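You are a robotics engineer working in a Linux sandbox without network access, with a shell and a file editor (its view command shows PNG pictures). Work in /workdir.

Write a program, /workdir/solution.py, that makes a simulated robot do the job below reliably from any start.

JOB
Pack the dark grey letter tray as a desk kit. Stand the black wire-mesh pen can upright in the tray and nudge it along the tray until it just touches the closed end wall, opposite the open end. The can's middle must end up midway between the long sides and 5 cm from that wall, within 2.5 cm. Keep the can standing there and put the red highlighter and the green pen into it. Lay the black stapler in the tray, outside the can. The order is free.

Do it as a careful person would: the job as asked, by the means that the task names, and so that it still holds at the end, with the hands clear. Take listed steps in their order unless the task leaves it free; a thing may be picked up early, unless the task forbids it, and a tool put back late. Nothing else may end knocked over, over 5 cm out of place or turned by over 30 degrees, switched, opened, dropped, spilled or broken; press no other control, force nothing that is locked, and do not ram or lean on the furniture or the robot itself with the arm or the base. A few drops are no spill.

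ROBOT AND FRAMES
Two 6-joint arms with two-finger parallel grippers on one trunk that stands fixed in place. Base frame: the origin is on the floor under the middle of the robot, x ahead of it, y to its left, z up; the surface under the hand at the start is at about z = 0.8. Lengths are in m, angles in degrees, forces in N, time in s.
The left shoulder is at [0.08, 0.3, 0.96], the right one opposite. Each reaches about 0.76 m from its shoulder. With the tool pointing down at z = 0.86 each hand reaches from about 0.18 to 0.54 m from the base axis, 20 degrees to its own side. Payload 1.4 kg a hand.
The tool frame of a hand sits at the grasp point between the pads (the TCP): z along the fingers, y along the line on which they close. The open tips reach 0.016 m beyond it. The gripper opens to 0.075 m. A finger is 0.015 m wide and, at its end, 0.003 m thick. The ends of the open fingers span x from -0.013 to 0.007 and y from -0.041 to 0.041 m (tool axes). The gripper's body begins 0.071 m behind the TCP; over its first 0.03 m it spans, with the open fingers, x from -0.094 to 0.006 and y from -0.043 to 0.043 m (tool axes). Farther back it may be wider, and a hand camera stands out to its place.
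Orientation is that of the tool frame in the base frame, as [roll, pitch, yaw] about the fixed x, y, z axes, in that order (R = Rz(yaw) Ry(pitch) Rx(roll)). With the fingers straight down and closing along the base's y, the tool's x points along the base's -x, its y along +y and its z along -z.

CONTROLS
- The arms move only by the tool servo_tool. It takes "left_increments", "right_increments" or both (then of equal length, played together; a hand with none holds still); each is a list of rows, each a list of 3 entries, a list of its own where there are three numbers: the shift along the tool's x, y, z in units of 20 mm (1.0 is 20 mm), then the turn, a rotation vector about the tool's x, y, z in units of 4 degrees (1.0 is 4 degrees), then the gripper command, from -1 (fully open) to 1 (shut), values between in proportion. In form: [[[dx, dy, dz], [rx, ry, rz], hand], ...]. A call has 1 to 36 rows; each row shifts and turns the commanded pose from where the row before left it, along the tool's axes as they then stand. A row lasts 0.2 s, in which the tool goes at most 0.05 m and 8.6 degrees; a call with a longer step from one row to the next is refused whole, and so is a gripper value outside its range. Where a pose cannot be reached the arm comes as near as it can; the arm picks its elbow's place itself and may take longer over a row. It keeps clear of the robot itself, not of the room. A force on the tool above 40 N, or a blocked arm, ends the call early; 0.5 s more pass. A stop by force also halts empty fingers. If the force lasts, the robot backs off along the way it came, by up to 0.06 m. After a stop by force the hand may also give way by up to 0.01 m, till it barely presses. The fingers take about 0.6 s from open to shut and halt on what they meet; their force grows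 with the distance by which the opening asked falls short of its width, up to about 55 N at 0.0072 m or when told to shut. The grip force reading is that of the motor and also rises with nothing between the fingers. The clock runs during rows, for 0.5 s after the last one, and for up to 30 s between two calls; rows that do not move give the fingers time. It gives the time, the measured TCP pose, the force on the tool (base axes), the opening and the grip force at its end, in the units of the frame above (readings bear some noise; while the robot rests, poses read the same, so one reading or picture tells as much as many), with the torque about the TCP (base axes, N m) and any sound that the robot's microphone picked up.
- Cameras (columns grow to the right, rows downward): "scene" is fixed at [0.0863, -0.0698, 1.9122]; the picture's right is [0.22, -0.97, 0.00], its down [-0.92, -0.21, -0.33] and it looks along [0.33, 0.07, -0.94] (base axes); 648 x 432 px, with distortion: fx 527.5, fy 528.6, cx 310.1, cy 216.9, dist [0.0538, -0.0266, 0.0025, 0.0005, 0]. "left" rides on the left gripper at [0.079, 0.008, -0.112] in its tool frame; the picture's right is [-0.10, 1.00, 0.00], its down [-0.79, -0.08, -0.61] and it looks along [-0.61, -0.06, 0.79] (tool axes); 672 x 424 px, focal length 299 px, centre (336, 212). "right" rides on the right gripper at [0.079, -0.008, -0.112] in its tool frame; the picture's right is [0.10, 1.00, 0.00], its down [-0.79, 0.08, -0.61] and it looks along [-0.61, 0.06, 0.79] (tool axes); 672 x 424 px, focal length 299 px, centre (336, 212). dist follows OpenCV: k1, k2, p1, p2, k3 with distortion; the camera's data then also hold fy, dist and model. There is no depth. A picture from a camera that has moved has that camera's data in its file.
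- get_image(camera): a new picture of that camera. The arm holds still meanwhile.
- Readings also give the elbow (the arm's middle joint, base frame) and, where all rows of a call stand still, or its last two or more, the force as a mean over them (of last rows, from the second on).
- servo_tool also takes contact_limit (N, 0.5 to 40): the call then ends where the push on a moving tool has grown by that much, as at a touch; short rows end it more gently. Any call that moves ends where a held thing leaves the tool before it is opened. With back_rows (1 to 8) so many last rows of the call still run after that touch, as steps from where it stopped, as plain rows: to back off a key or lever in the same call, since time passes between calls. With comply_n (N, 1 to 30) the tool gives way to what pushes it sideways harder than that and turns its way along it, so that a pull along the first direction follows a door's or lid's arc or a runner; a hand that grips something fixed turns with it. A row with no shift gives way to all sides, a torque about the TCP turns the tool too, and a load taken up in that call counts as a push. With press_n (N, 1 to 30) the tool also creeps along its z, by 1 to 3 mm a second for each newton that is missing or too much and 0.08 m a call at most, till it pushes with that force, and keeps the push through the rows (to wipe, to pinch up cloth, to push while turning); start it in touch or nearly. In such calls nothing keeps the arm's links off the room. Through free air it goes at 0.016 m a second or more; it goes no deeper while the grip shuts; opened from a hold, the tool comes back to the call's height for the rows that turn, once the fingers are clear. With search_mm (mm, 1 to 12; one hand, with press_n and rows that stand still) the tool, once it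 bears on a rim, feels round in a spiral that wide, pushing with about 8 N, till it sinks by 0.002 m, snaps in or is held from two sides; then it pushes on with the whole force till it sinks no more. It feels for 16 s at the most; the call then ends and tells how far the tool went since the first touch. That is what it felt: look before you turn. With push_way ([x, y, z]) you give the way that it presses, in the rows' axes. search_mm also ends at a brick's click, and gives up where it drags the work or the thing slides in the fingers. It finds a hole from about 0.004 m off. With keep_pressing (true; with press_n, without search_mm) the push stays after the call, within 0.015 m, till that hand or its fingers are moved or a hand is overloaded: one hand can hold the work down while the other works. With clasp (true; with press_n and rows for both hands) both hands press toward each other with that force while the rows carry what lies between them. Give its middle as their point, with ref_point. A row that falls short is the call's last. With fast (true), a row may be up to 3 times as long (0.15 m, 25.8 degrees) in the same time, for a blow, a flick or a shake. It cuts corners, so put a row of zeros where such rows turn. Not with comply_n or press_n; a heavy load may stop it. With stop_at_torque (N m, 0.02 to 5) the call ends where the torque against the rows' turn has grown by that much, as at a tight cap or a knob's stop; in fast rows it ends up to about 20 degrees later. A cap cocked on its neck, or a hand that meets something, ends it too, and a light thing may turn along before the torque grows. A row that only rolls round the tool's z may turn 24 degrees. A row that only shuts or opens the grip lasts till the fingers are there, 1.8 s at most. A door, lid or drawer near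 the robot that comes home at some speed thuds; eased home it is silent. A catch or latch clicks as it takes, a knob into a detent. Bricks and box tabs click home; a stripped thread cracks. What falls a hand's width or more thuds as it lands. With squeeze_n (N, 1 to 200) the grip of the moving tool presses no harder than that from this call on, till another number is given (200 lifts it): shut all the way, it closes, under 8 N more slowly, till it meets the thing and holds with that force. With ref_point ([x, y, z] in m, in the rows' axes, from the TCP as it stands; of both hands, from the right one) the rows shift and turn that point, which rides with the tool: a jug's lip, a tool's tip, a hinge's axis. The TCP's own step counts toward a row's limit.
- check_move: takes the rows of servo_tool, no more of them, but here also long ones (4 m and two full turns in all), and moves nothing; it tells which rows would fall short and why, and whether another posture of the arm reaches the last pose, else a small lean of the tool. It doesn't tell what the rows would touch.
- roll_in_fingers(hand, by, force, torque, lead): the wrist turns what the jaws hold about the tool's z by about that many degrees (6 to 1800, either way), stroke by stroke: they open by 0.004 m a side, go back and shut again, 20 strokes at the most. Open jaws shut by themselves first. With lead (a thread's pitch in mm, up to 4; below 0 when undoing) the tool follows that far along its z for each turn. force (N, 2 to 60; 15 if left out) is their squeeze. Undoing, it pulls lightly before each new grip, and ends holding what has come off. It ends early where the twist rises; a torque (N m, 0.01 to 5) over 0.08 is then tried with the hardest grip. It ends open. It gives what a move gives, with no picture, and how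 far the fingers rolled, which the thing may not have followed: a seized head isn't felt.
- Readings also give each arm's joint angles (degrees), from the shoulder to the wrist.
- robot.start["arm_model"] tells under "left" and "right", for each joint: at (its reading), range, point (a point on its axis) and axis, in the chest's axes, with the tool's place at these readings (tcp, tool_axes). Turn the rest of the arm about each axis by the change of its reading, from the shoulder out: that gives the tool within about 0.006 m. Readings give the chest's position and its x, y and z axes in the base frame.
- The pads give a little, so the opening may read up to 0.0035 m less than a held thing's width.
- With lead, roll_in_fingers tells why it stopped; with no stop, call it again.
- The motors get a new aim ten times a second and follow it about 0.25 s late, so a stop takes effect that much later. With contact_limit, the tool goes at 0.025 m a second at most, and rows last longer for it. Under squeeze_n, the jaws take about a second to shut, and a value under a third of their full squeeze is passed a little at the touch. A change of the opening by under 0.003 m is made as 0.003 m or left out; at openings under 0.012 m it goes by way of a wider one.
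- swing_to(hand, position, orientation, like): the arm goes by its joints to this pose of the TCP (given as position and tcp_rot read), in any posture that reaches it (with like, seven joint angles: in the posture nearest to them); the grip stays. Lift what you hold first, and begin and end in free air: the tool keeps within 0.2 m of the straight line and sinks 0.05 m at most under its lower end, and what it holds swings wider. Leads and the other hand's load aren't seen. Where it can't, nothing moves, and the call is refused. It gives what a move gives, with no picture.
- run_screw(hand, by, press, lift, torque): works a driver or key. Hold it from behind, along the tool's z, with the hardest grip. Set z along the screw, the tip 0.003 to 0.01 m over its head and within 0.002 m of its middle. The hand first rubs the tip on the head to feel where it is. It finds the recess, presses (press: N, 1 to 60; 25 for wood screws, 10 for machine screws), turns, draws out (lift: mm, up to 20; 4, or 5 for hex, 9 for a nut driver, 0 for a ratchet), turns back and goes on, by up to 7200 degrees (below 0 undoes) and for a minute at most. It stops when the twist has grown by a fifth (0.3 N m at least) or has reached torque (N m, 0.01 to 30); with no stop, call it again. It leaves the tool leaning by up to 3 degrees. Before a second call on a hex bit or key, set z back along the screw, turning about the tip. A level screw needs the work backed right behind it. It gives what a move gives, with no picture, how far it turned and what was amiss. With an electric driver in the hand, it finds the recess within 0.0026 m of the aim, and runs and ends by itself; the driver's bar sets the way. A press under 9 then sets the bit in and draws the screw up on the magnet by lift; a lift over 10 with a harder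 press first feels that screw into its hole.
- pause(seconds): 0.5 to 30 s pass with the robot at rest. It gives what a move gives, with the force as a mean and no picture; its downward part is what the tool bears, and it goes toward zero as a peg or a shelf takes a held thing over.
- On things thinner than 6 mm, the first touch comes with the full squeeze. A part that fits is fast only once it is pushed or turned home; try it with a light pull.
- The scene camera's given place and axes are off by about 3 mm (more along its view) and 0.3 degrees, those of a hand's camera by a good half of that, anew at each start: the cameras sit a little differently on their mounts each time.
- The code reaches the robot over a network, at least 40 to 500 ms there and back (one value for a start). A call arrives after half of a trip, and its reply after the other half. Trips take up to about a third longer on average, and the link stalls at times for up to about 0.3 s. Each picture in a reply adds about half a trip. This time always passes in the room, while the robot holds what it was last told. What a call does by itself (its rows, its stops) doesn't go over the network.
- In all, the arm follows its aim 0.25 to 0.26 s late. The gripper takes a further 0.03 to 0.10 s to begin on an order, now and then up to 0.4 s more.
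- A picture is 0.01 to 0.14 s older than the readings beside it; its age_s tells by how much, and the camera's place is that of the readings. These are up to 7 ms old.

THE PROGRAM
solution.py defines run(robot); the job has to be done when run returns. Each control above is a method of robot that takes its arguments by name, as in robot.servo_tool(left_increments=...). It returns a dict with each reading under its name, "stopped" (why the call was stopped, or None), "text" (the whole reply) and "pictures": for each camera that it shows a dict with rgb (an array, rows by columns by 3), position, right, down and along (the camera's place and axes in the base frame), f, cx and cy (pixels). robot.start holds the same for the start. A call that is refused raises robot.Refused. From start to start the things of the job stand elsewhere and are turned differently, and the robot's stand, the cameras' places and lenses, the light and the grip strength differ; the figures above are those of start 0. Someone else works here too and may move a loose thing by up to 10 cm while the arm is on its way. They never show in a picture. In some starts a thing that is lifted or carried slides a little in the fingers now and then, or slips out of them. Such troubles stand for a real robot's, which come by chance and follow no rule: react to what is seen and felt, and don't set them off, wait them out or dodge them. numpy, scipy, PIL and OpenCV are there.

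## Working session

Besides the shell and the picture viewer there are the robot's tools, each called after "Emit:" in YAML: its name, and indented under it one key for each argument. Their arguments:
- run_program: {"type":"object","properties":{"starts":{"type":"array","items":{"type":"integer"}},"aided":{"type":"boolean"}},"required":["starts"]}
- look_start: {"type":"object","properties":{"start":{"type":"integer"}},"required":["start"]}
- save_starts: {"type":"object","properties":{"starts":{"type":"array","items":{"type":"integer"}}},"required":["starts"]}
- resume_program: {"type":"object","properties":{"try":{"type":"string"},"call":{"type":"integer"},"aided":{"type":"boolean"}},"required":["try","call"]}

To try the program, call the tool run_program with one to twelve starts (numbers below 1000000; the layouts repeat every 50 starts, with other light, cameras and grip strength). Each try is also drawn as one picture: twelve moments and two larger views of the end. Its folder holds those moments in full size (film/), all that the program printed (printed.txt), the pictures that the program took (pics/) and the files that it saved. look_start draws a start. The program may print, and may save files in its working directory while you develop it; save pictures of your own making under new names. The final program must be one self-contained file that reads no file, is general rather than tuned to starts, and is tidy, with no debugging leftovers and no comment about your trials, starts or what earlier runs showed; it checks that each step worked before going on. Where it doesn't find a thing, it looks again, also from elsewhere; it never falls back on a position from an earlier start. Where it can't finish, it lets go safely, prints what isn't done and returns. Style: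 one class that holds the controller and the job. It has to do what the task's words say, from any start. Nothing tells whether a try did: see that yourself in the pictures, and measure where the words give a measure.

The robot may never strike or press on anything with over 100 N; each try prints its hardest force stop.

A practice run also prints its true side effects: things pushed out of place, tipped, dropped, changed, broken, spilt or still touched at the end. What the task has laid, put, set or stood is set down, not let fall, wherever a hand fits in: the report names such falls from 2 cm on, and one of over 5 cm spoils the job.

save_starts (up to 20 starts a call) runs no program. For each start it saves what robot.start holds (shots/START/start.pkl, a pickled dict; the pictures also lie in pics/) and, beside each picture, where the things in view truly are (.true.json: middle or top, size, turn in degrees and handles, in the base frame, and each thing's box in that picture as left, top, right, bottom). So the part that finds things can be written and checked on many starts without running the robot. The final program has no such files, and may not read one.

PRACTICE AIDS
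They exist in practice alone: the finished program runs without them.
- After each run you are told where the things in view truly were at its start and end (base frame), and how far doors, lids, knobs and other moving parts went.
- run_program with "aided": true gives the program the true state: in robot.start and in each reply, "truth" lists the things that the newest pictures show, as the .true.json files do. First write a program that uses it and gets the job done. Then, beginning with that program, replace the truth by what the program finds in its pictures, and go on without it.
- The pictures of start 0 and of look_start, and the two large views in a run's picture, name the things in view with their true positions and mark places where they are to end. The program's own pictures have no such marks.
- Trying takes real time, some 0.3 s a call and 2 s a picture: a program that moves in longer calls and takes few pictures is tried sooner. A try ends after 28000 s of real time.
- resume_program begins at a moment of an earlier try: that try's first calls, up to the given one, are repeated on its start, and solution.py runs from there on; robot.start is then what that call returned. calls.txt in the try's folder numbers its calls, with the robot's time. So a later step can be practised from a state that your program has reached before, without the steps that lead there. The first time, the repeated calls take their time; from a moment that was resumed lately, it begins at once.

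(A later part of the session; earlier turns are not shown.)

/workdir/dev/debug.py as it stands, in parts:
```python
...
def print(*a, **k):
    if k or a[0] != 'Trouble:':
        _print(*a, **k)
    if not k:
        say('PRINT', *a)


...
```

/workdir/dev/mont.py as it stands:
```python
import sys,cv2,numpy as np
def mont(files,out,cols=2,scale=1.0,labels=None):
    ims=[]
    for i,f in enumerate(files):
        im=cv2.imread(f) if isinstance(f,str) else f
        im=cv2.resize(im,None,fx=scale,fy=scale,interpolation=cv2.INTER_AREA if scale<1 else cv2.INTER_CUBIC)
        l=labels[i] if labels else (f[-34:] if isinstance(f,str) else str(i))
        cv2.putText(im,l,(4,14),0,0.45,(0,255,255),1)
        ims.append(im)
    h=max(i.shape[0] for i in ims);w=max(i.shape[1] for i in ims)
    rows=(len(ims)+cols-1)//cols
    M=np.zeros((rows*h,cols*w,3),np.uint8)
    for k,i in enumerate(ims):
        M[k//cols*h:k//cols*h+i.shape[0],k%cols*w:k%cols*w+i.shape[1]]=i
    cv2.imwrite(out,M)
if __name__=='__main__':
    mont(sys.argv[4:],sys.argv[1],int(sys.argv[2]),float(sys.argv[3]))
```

View /workdir/v/fa.png

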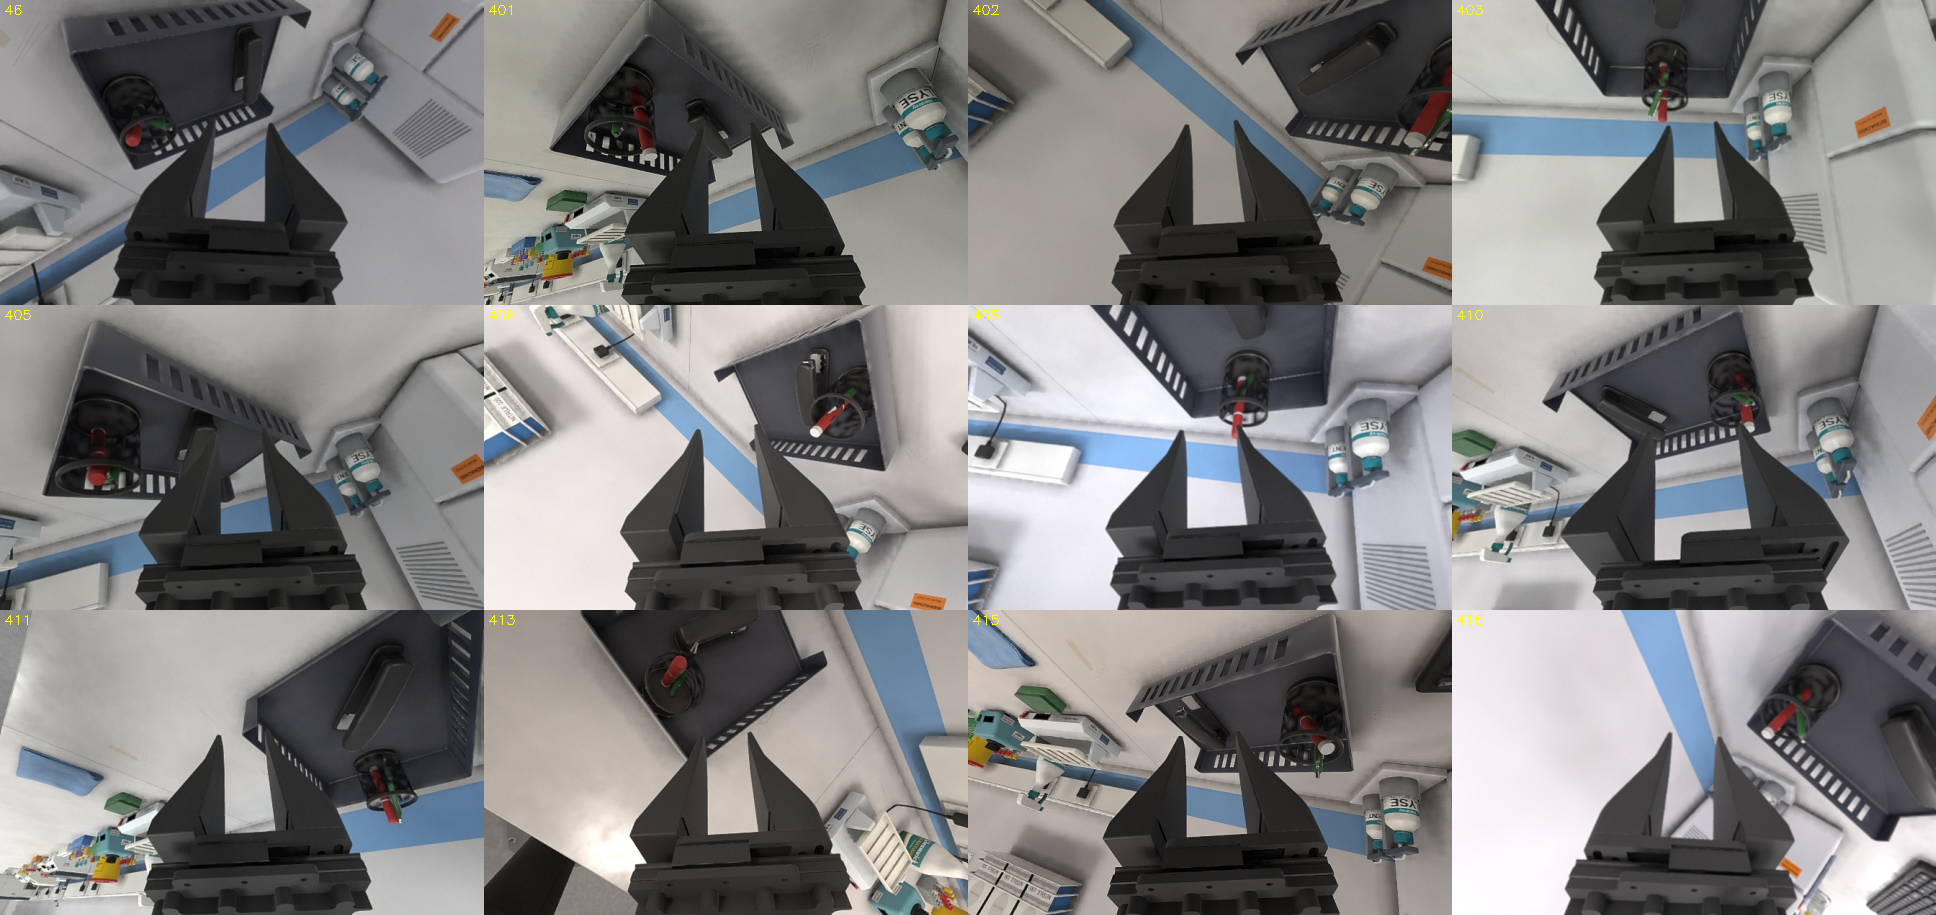

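View /workdir/v/fb.png

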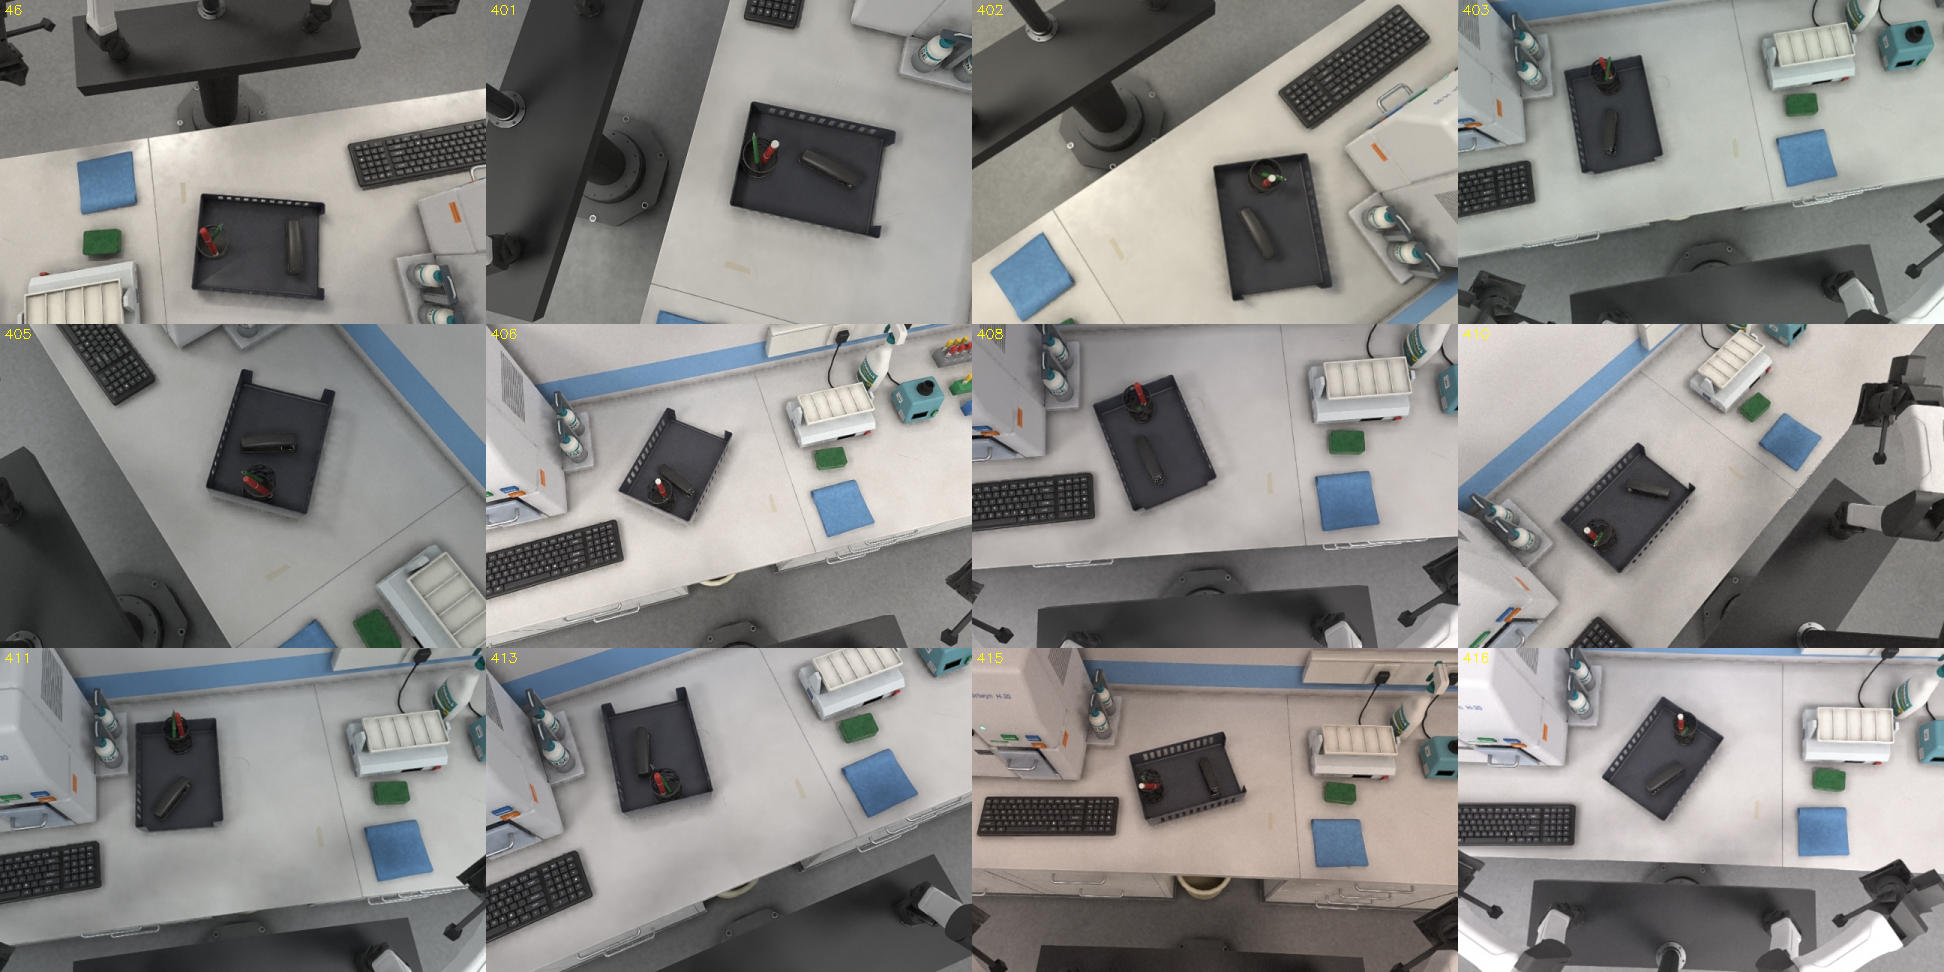

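```bash
cd /workdir && python3 - <<'E'
import glob,sys,cv2,os
sys.path.insert(0,'dev')
from mont import mont
for s,out in ((401,'fa'),(402,'fb')):
    f=sorted(glob.glob(f'runs/034_start{s}/pics/*scene.png'))[2:]
    print(s,len(f))
    mont(f,f'v/{out}.png',6,0.5,[os.path.basename(p)[:3] for p in f])
f=sorted(glob.glob('runs/034_start411/pics/*scene.png'))[2:8]+sorted(glob.glob('runs/034_start413/pics/*scene.png'))[2:14]
mont(f,'v/fc.png',6,0.5,[p[13:17]+' '+os.path.basename(p)[:3] for p in f])
E
```

```text
401 20
402 27
```

View /workdir/v/fa.png

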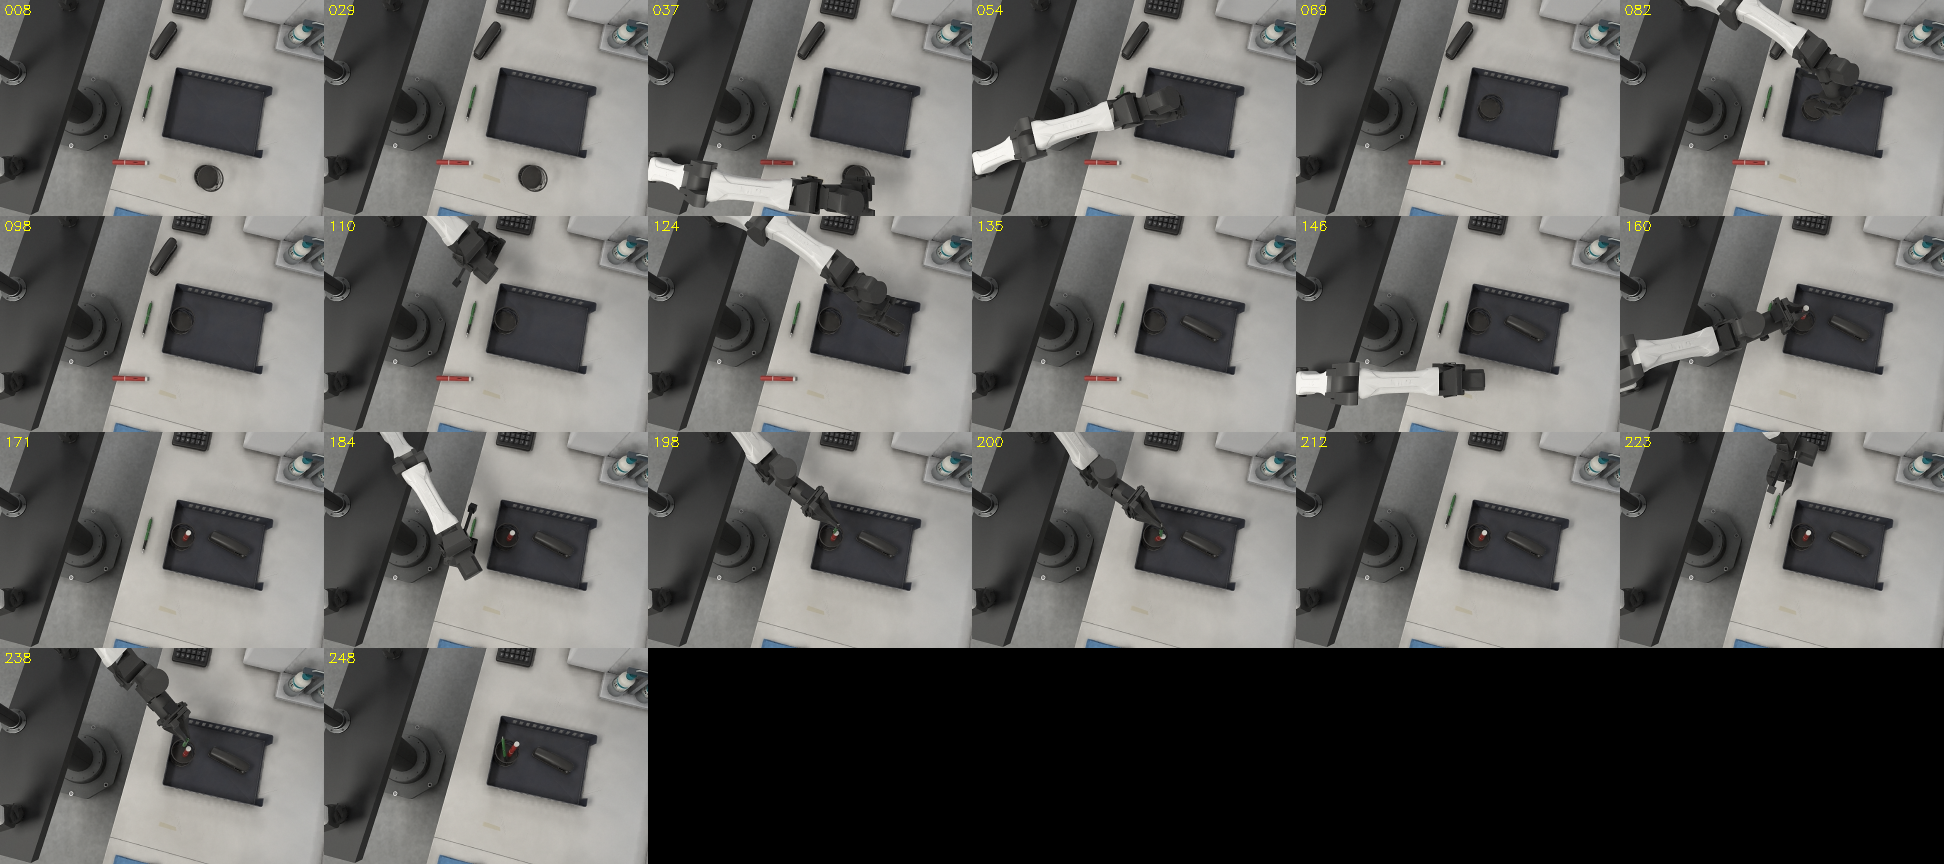

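View /workdir/v/fb.png

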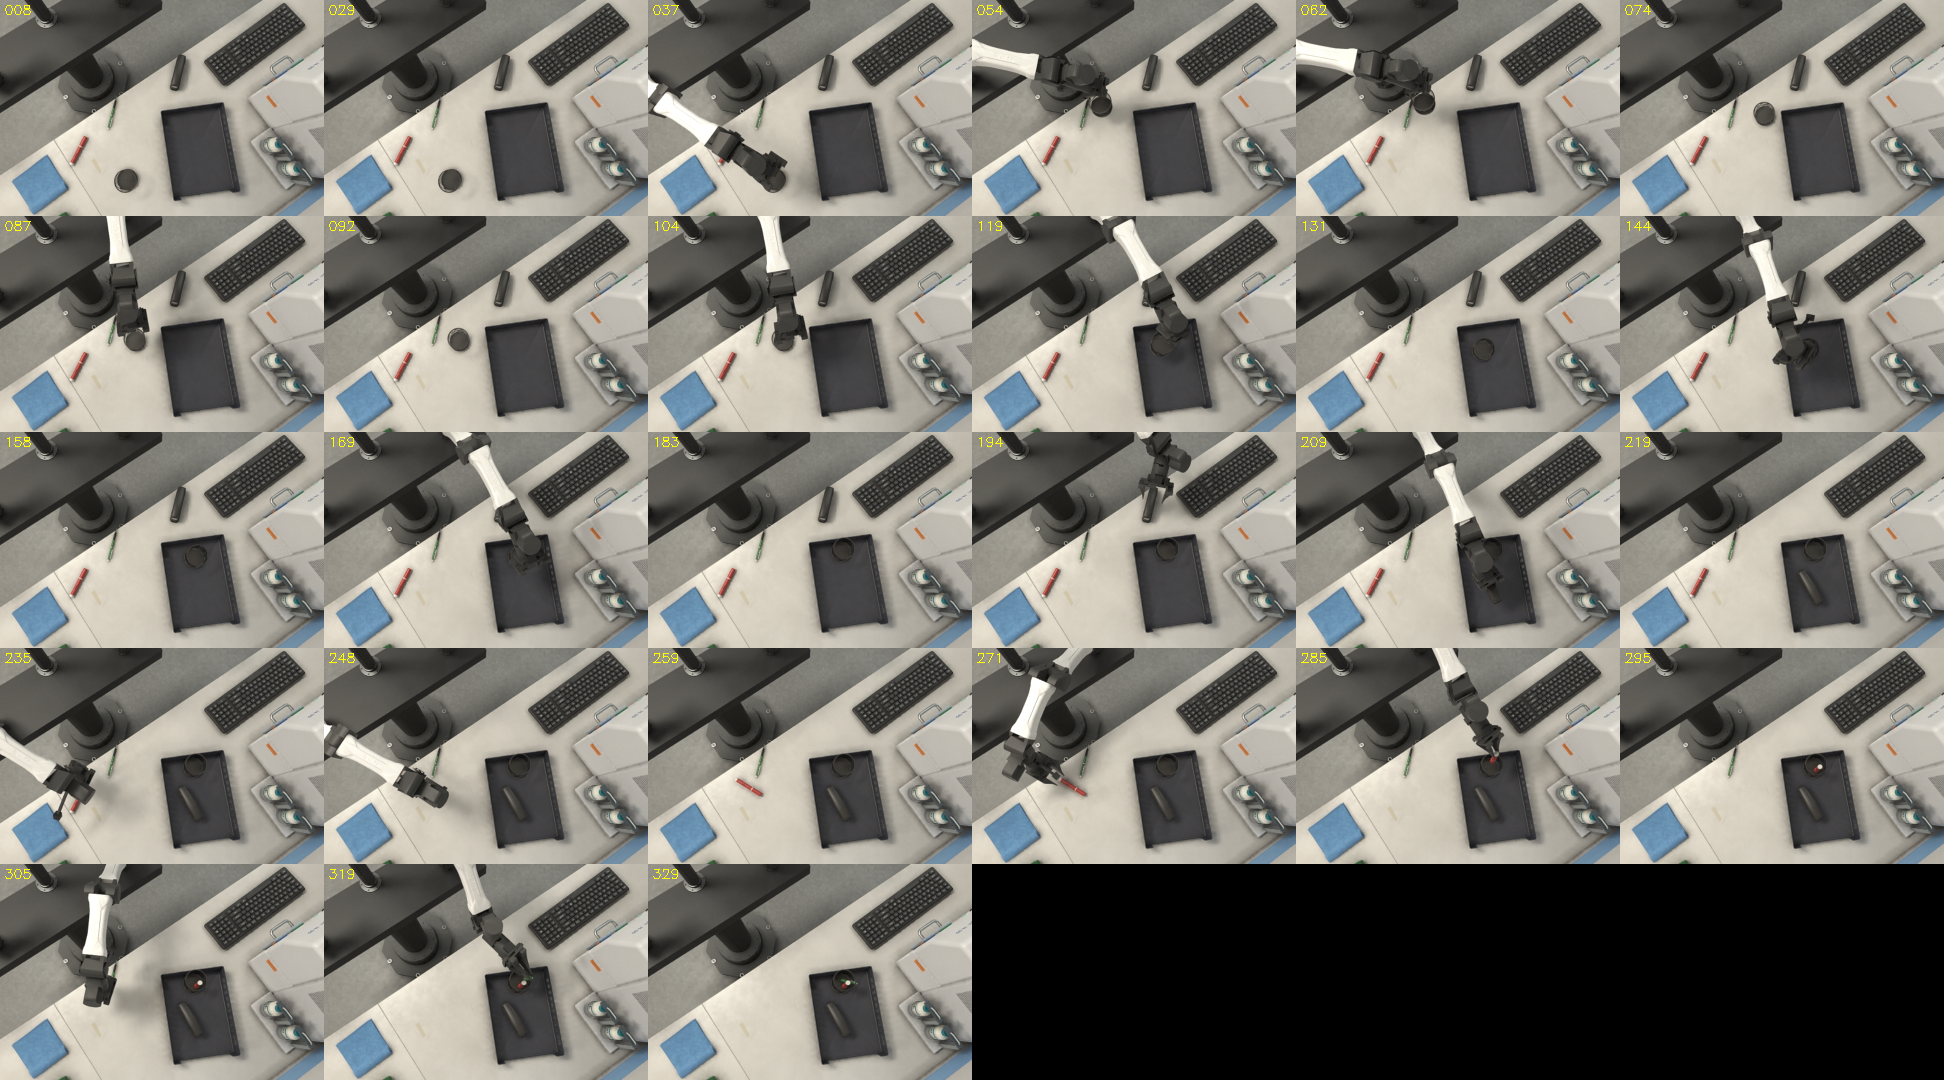

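View /workdir/v/fc.png

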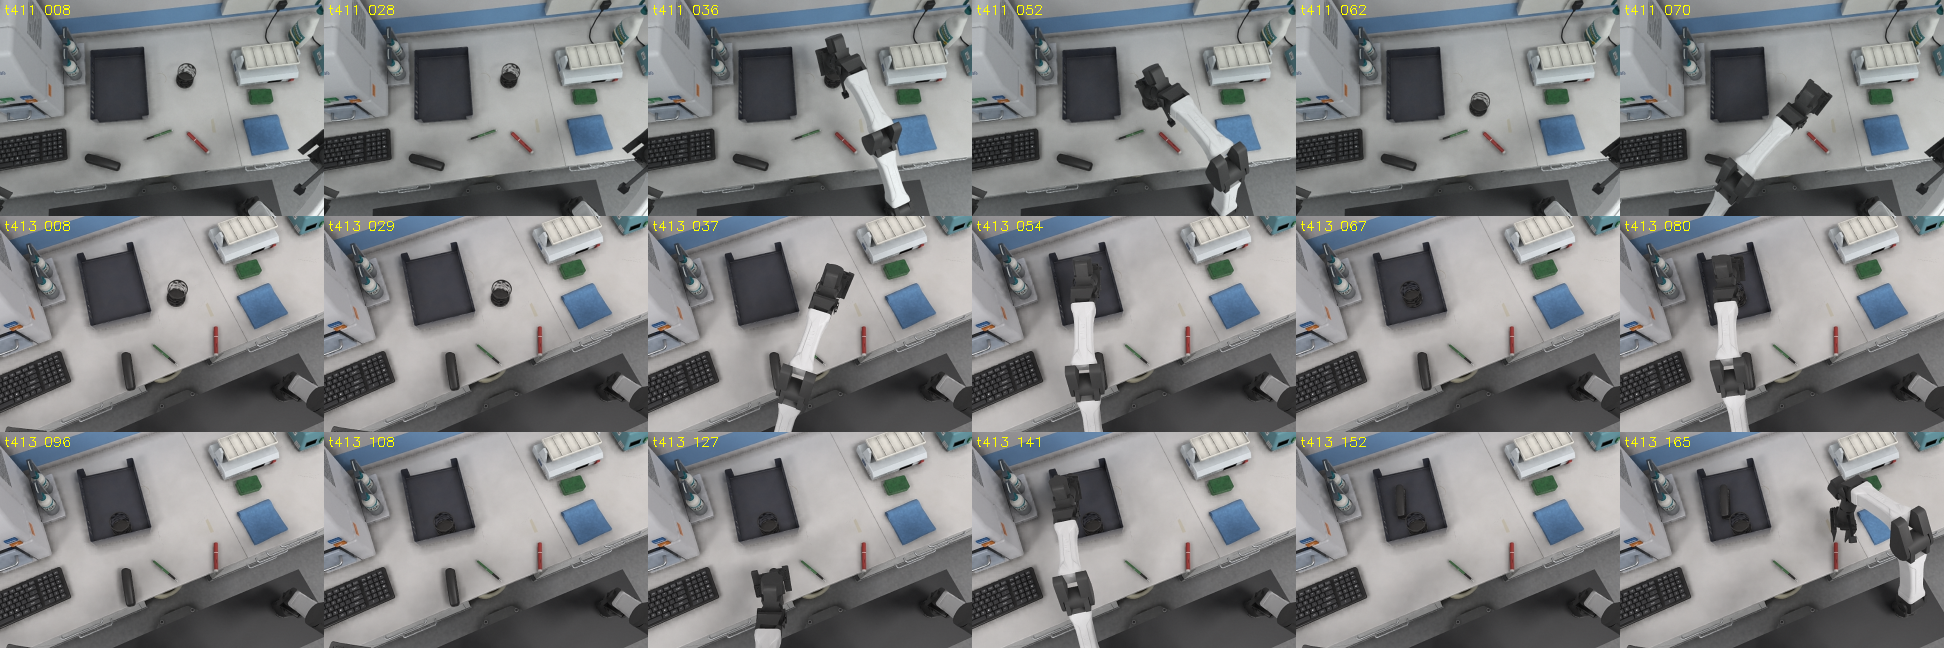

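```bash
cd /workdir && python3 - <<'E'
import glob,sys,cv2,os
sys.path.insert(0,'dev')
from mont import mont
f=sorted(glob.glob('runs/034_start411/pics/*scene.png'))[8:]
mont(f,'v/fc.png',5,0.58,[os.path.basename(p)[:3] for p in f])
E
cp solution.py solution_034.py; cp -r src src_v10; cmp solution.py runs/034_start416/solution.py && echo "solution.py = the tried file"
```

```text
solution.py = the tried file
```

View /workdir/v/fc.png

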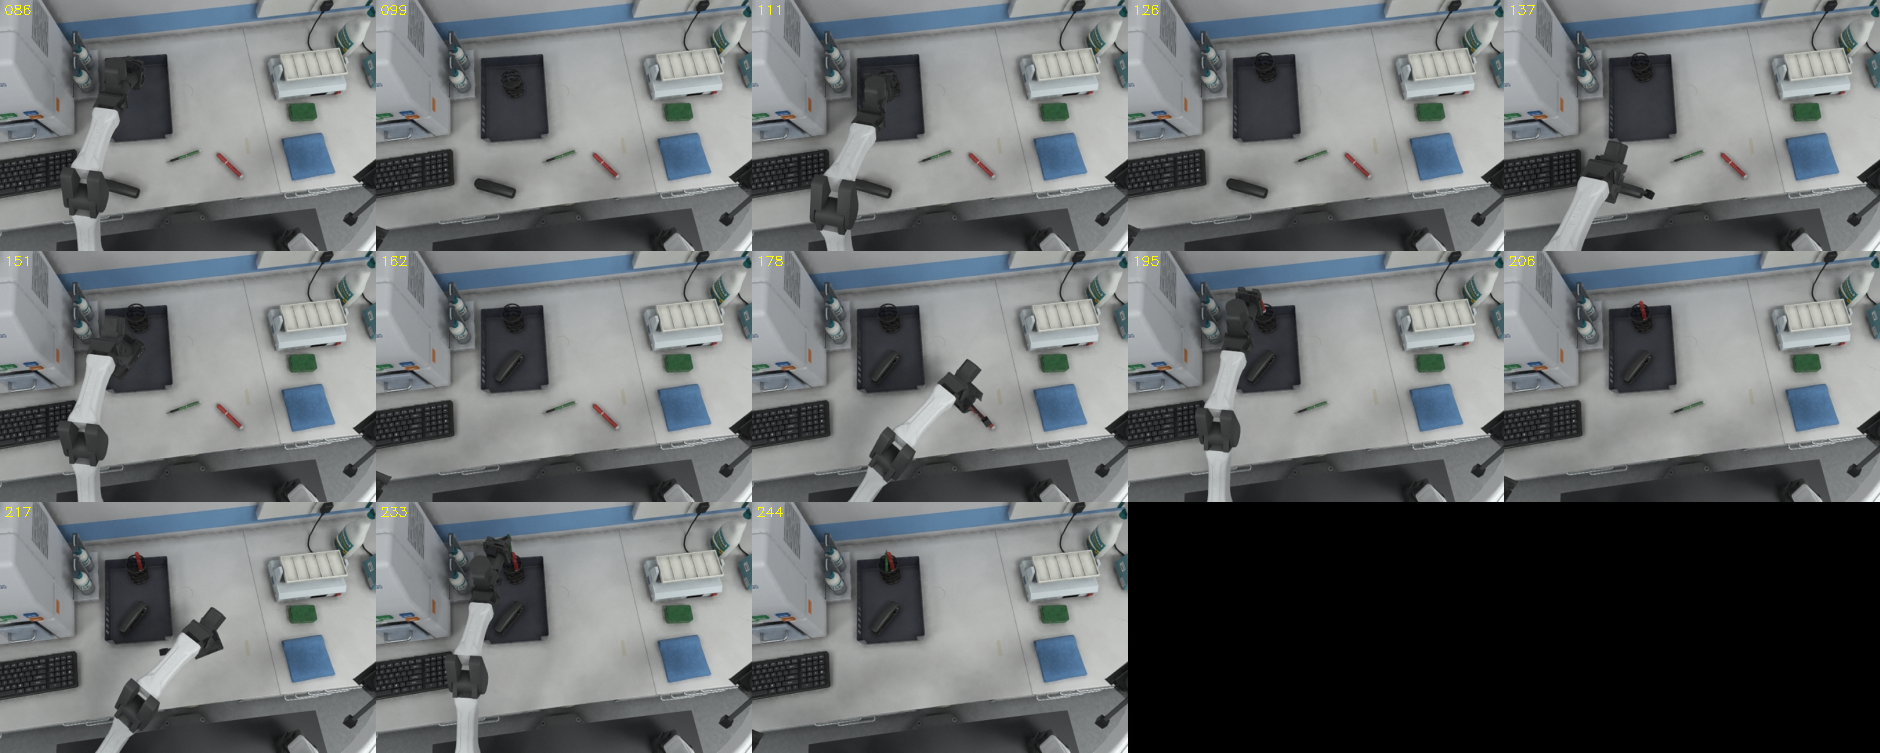

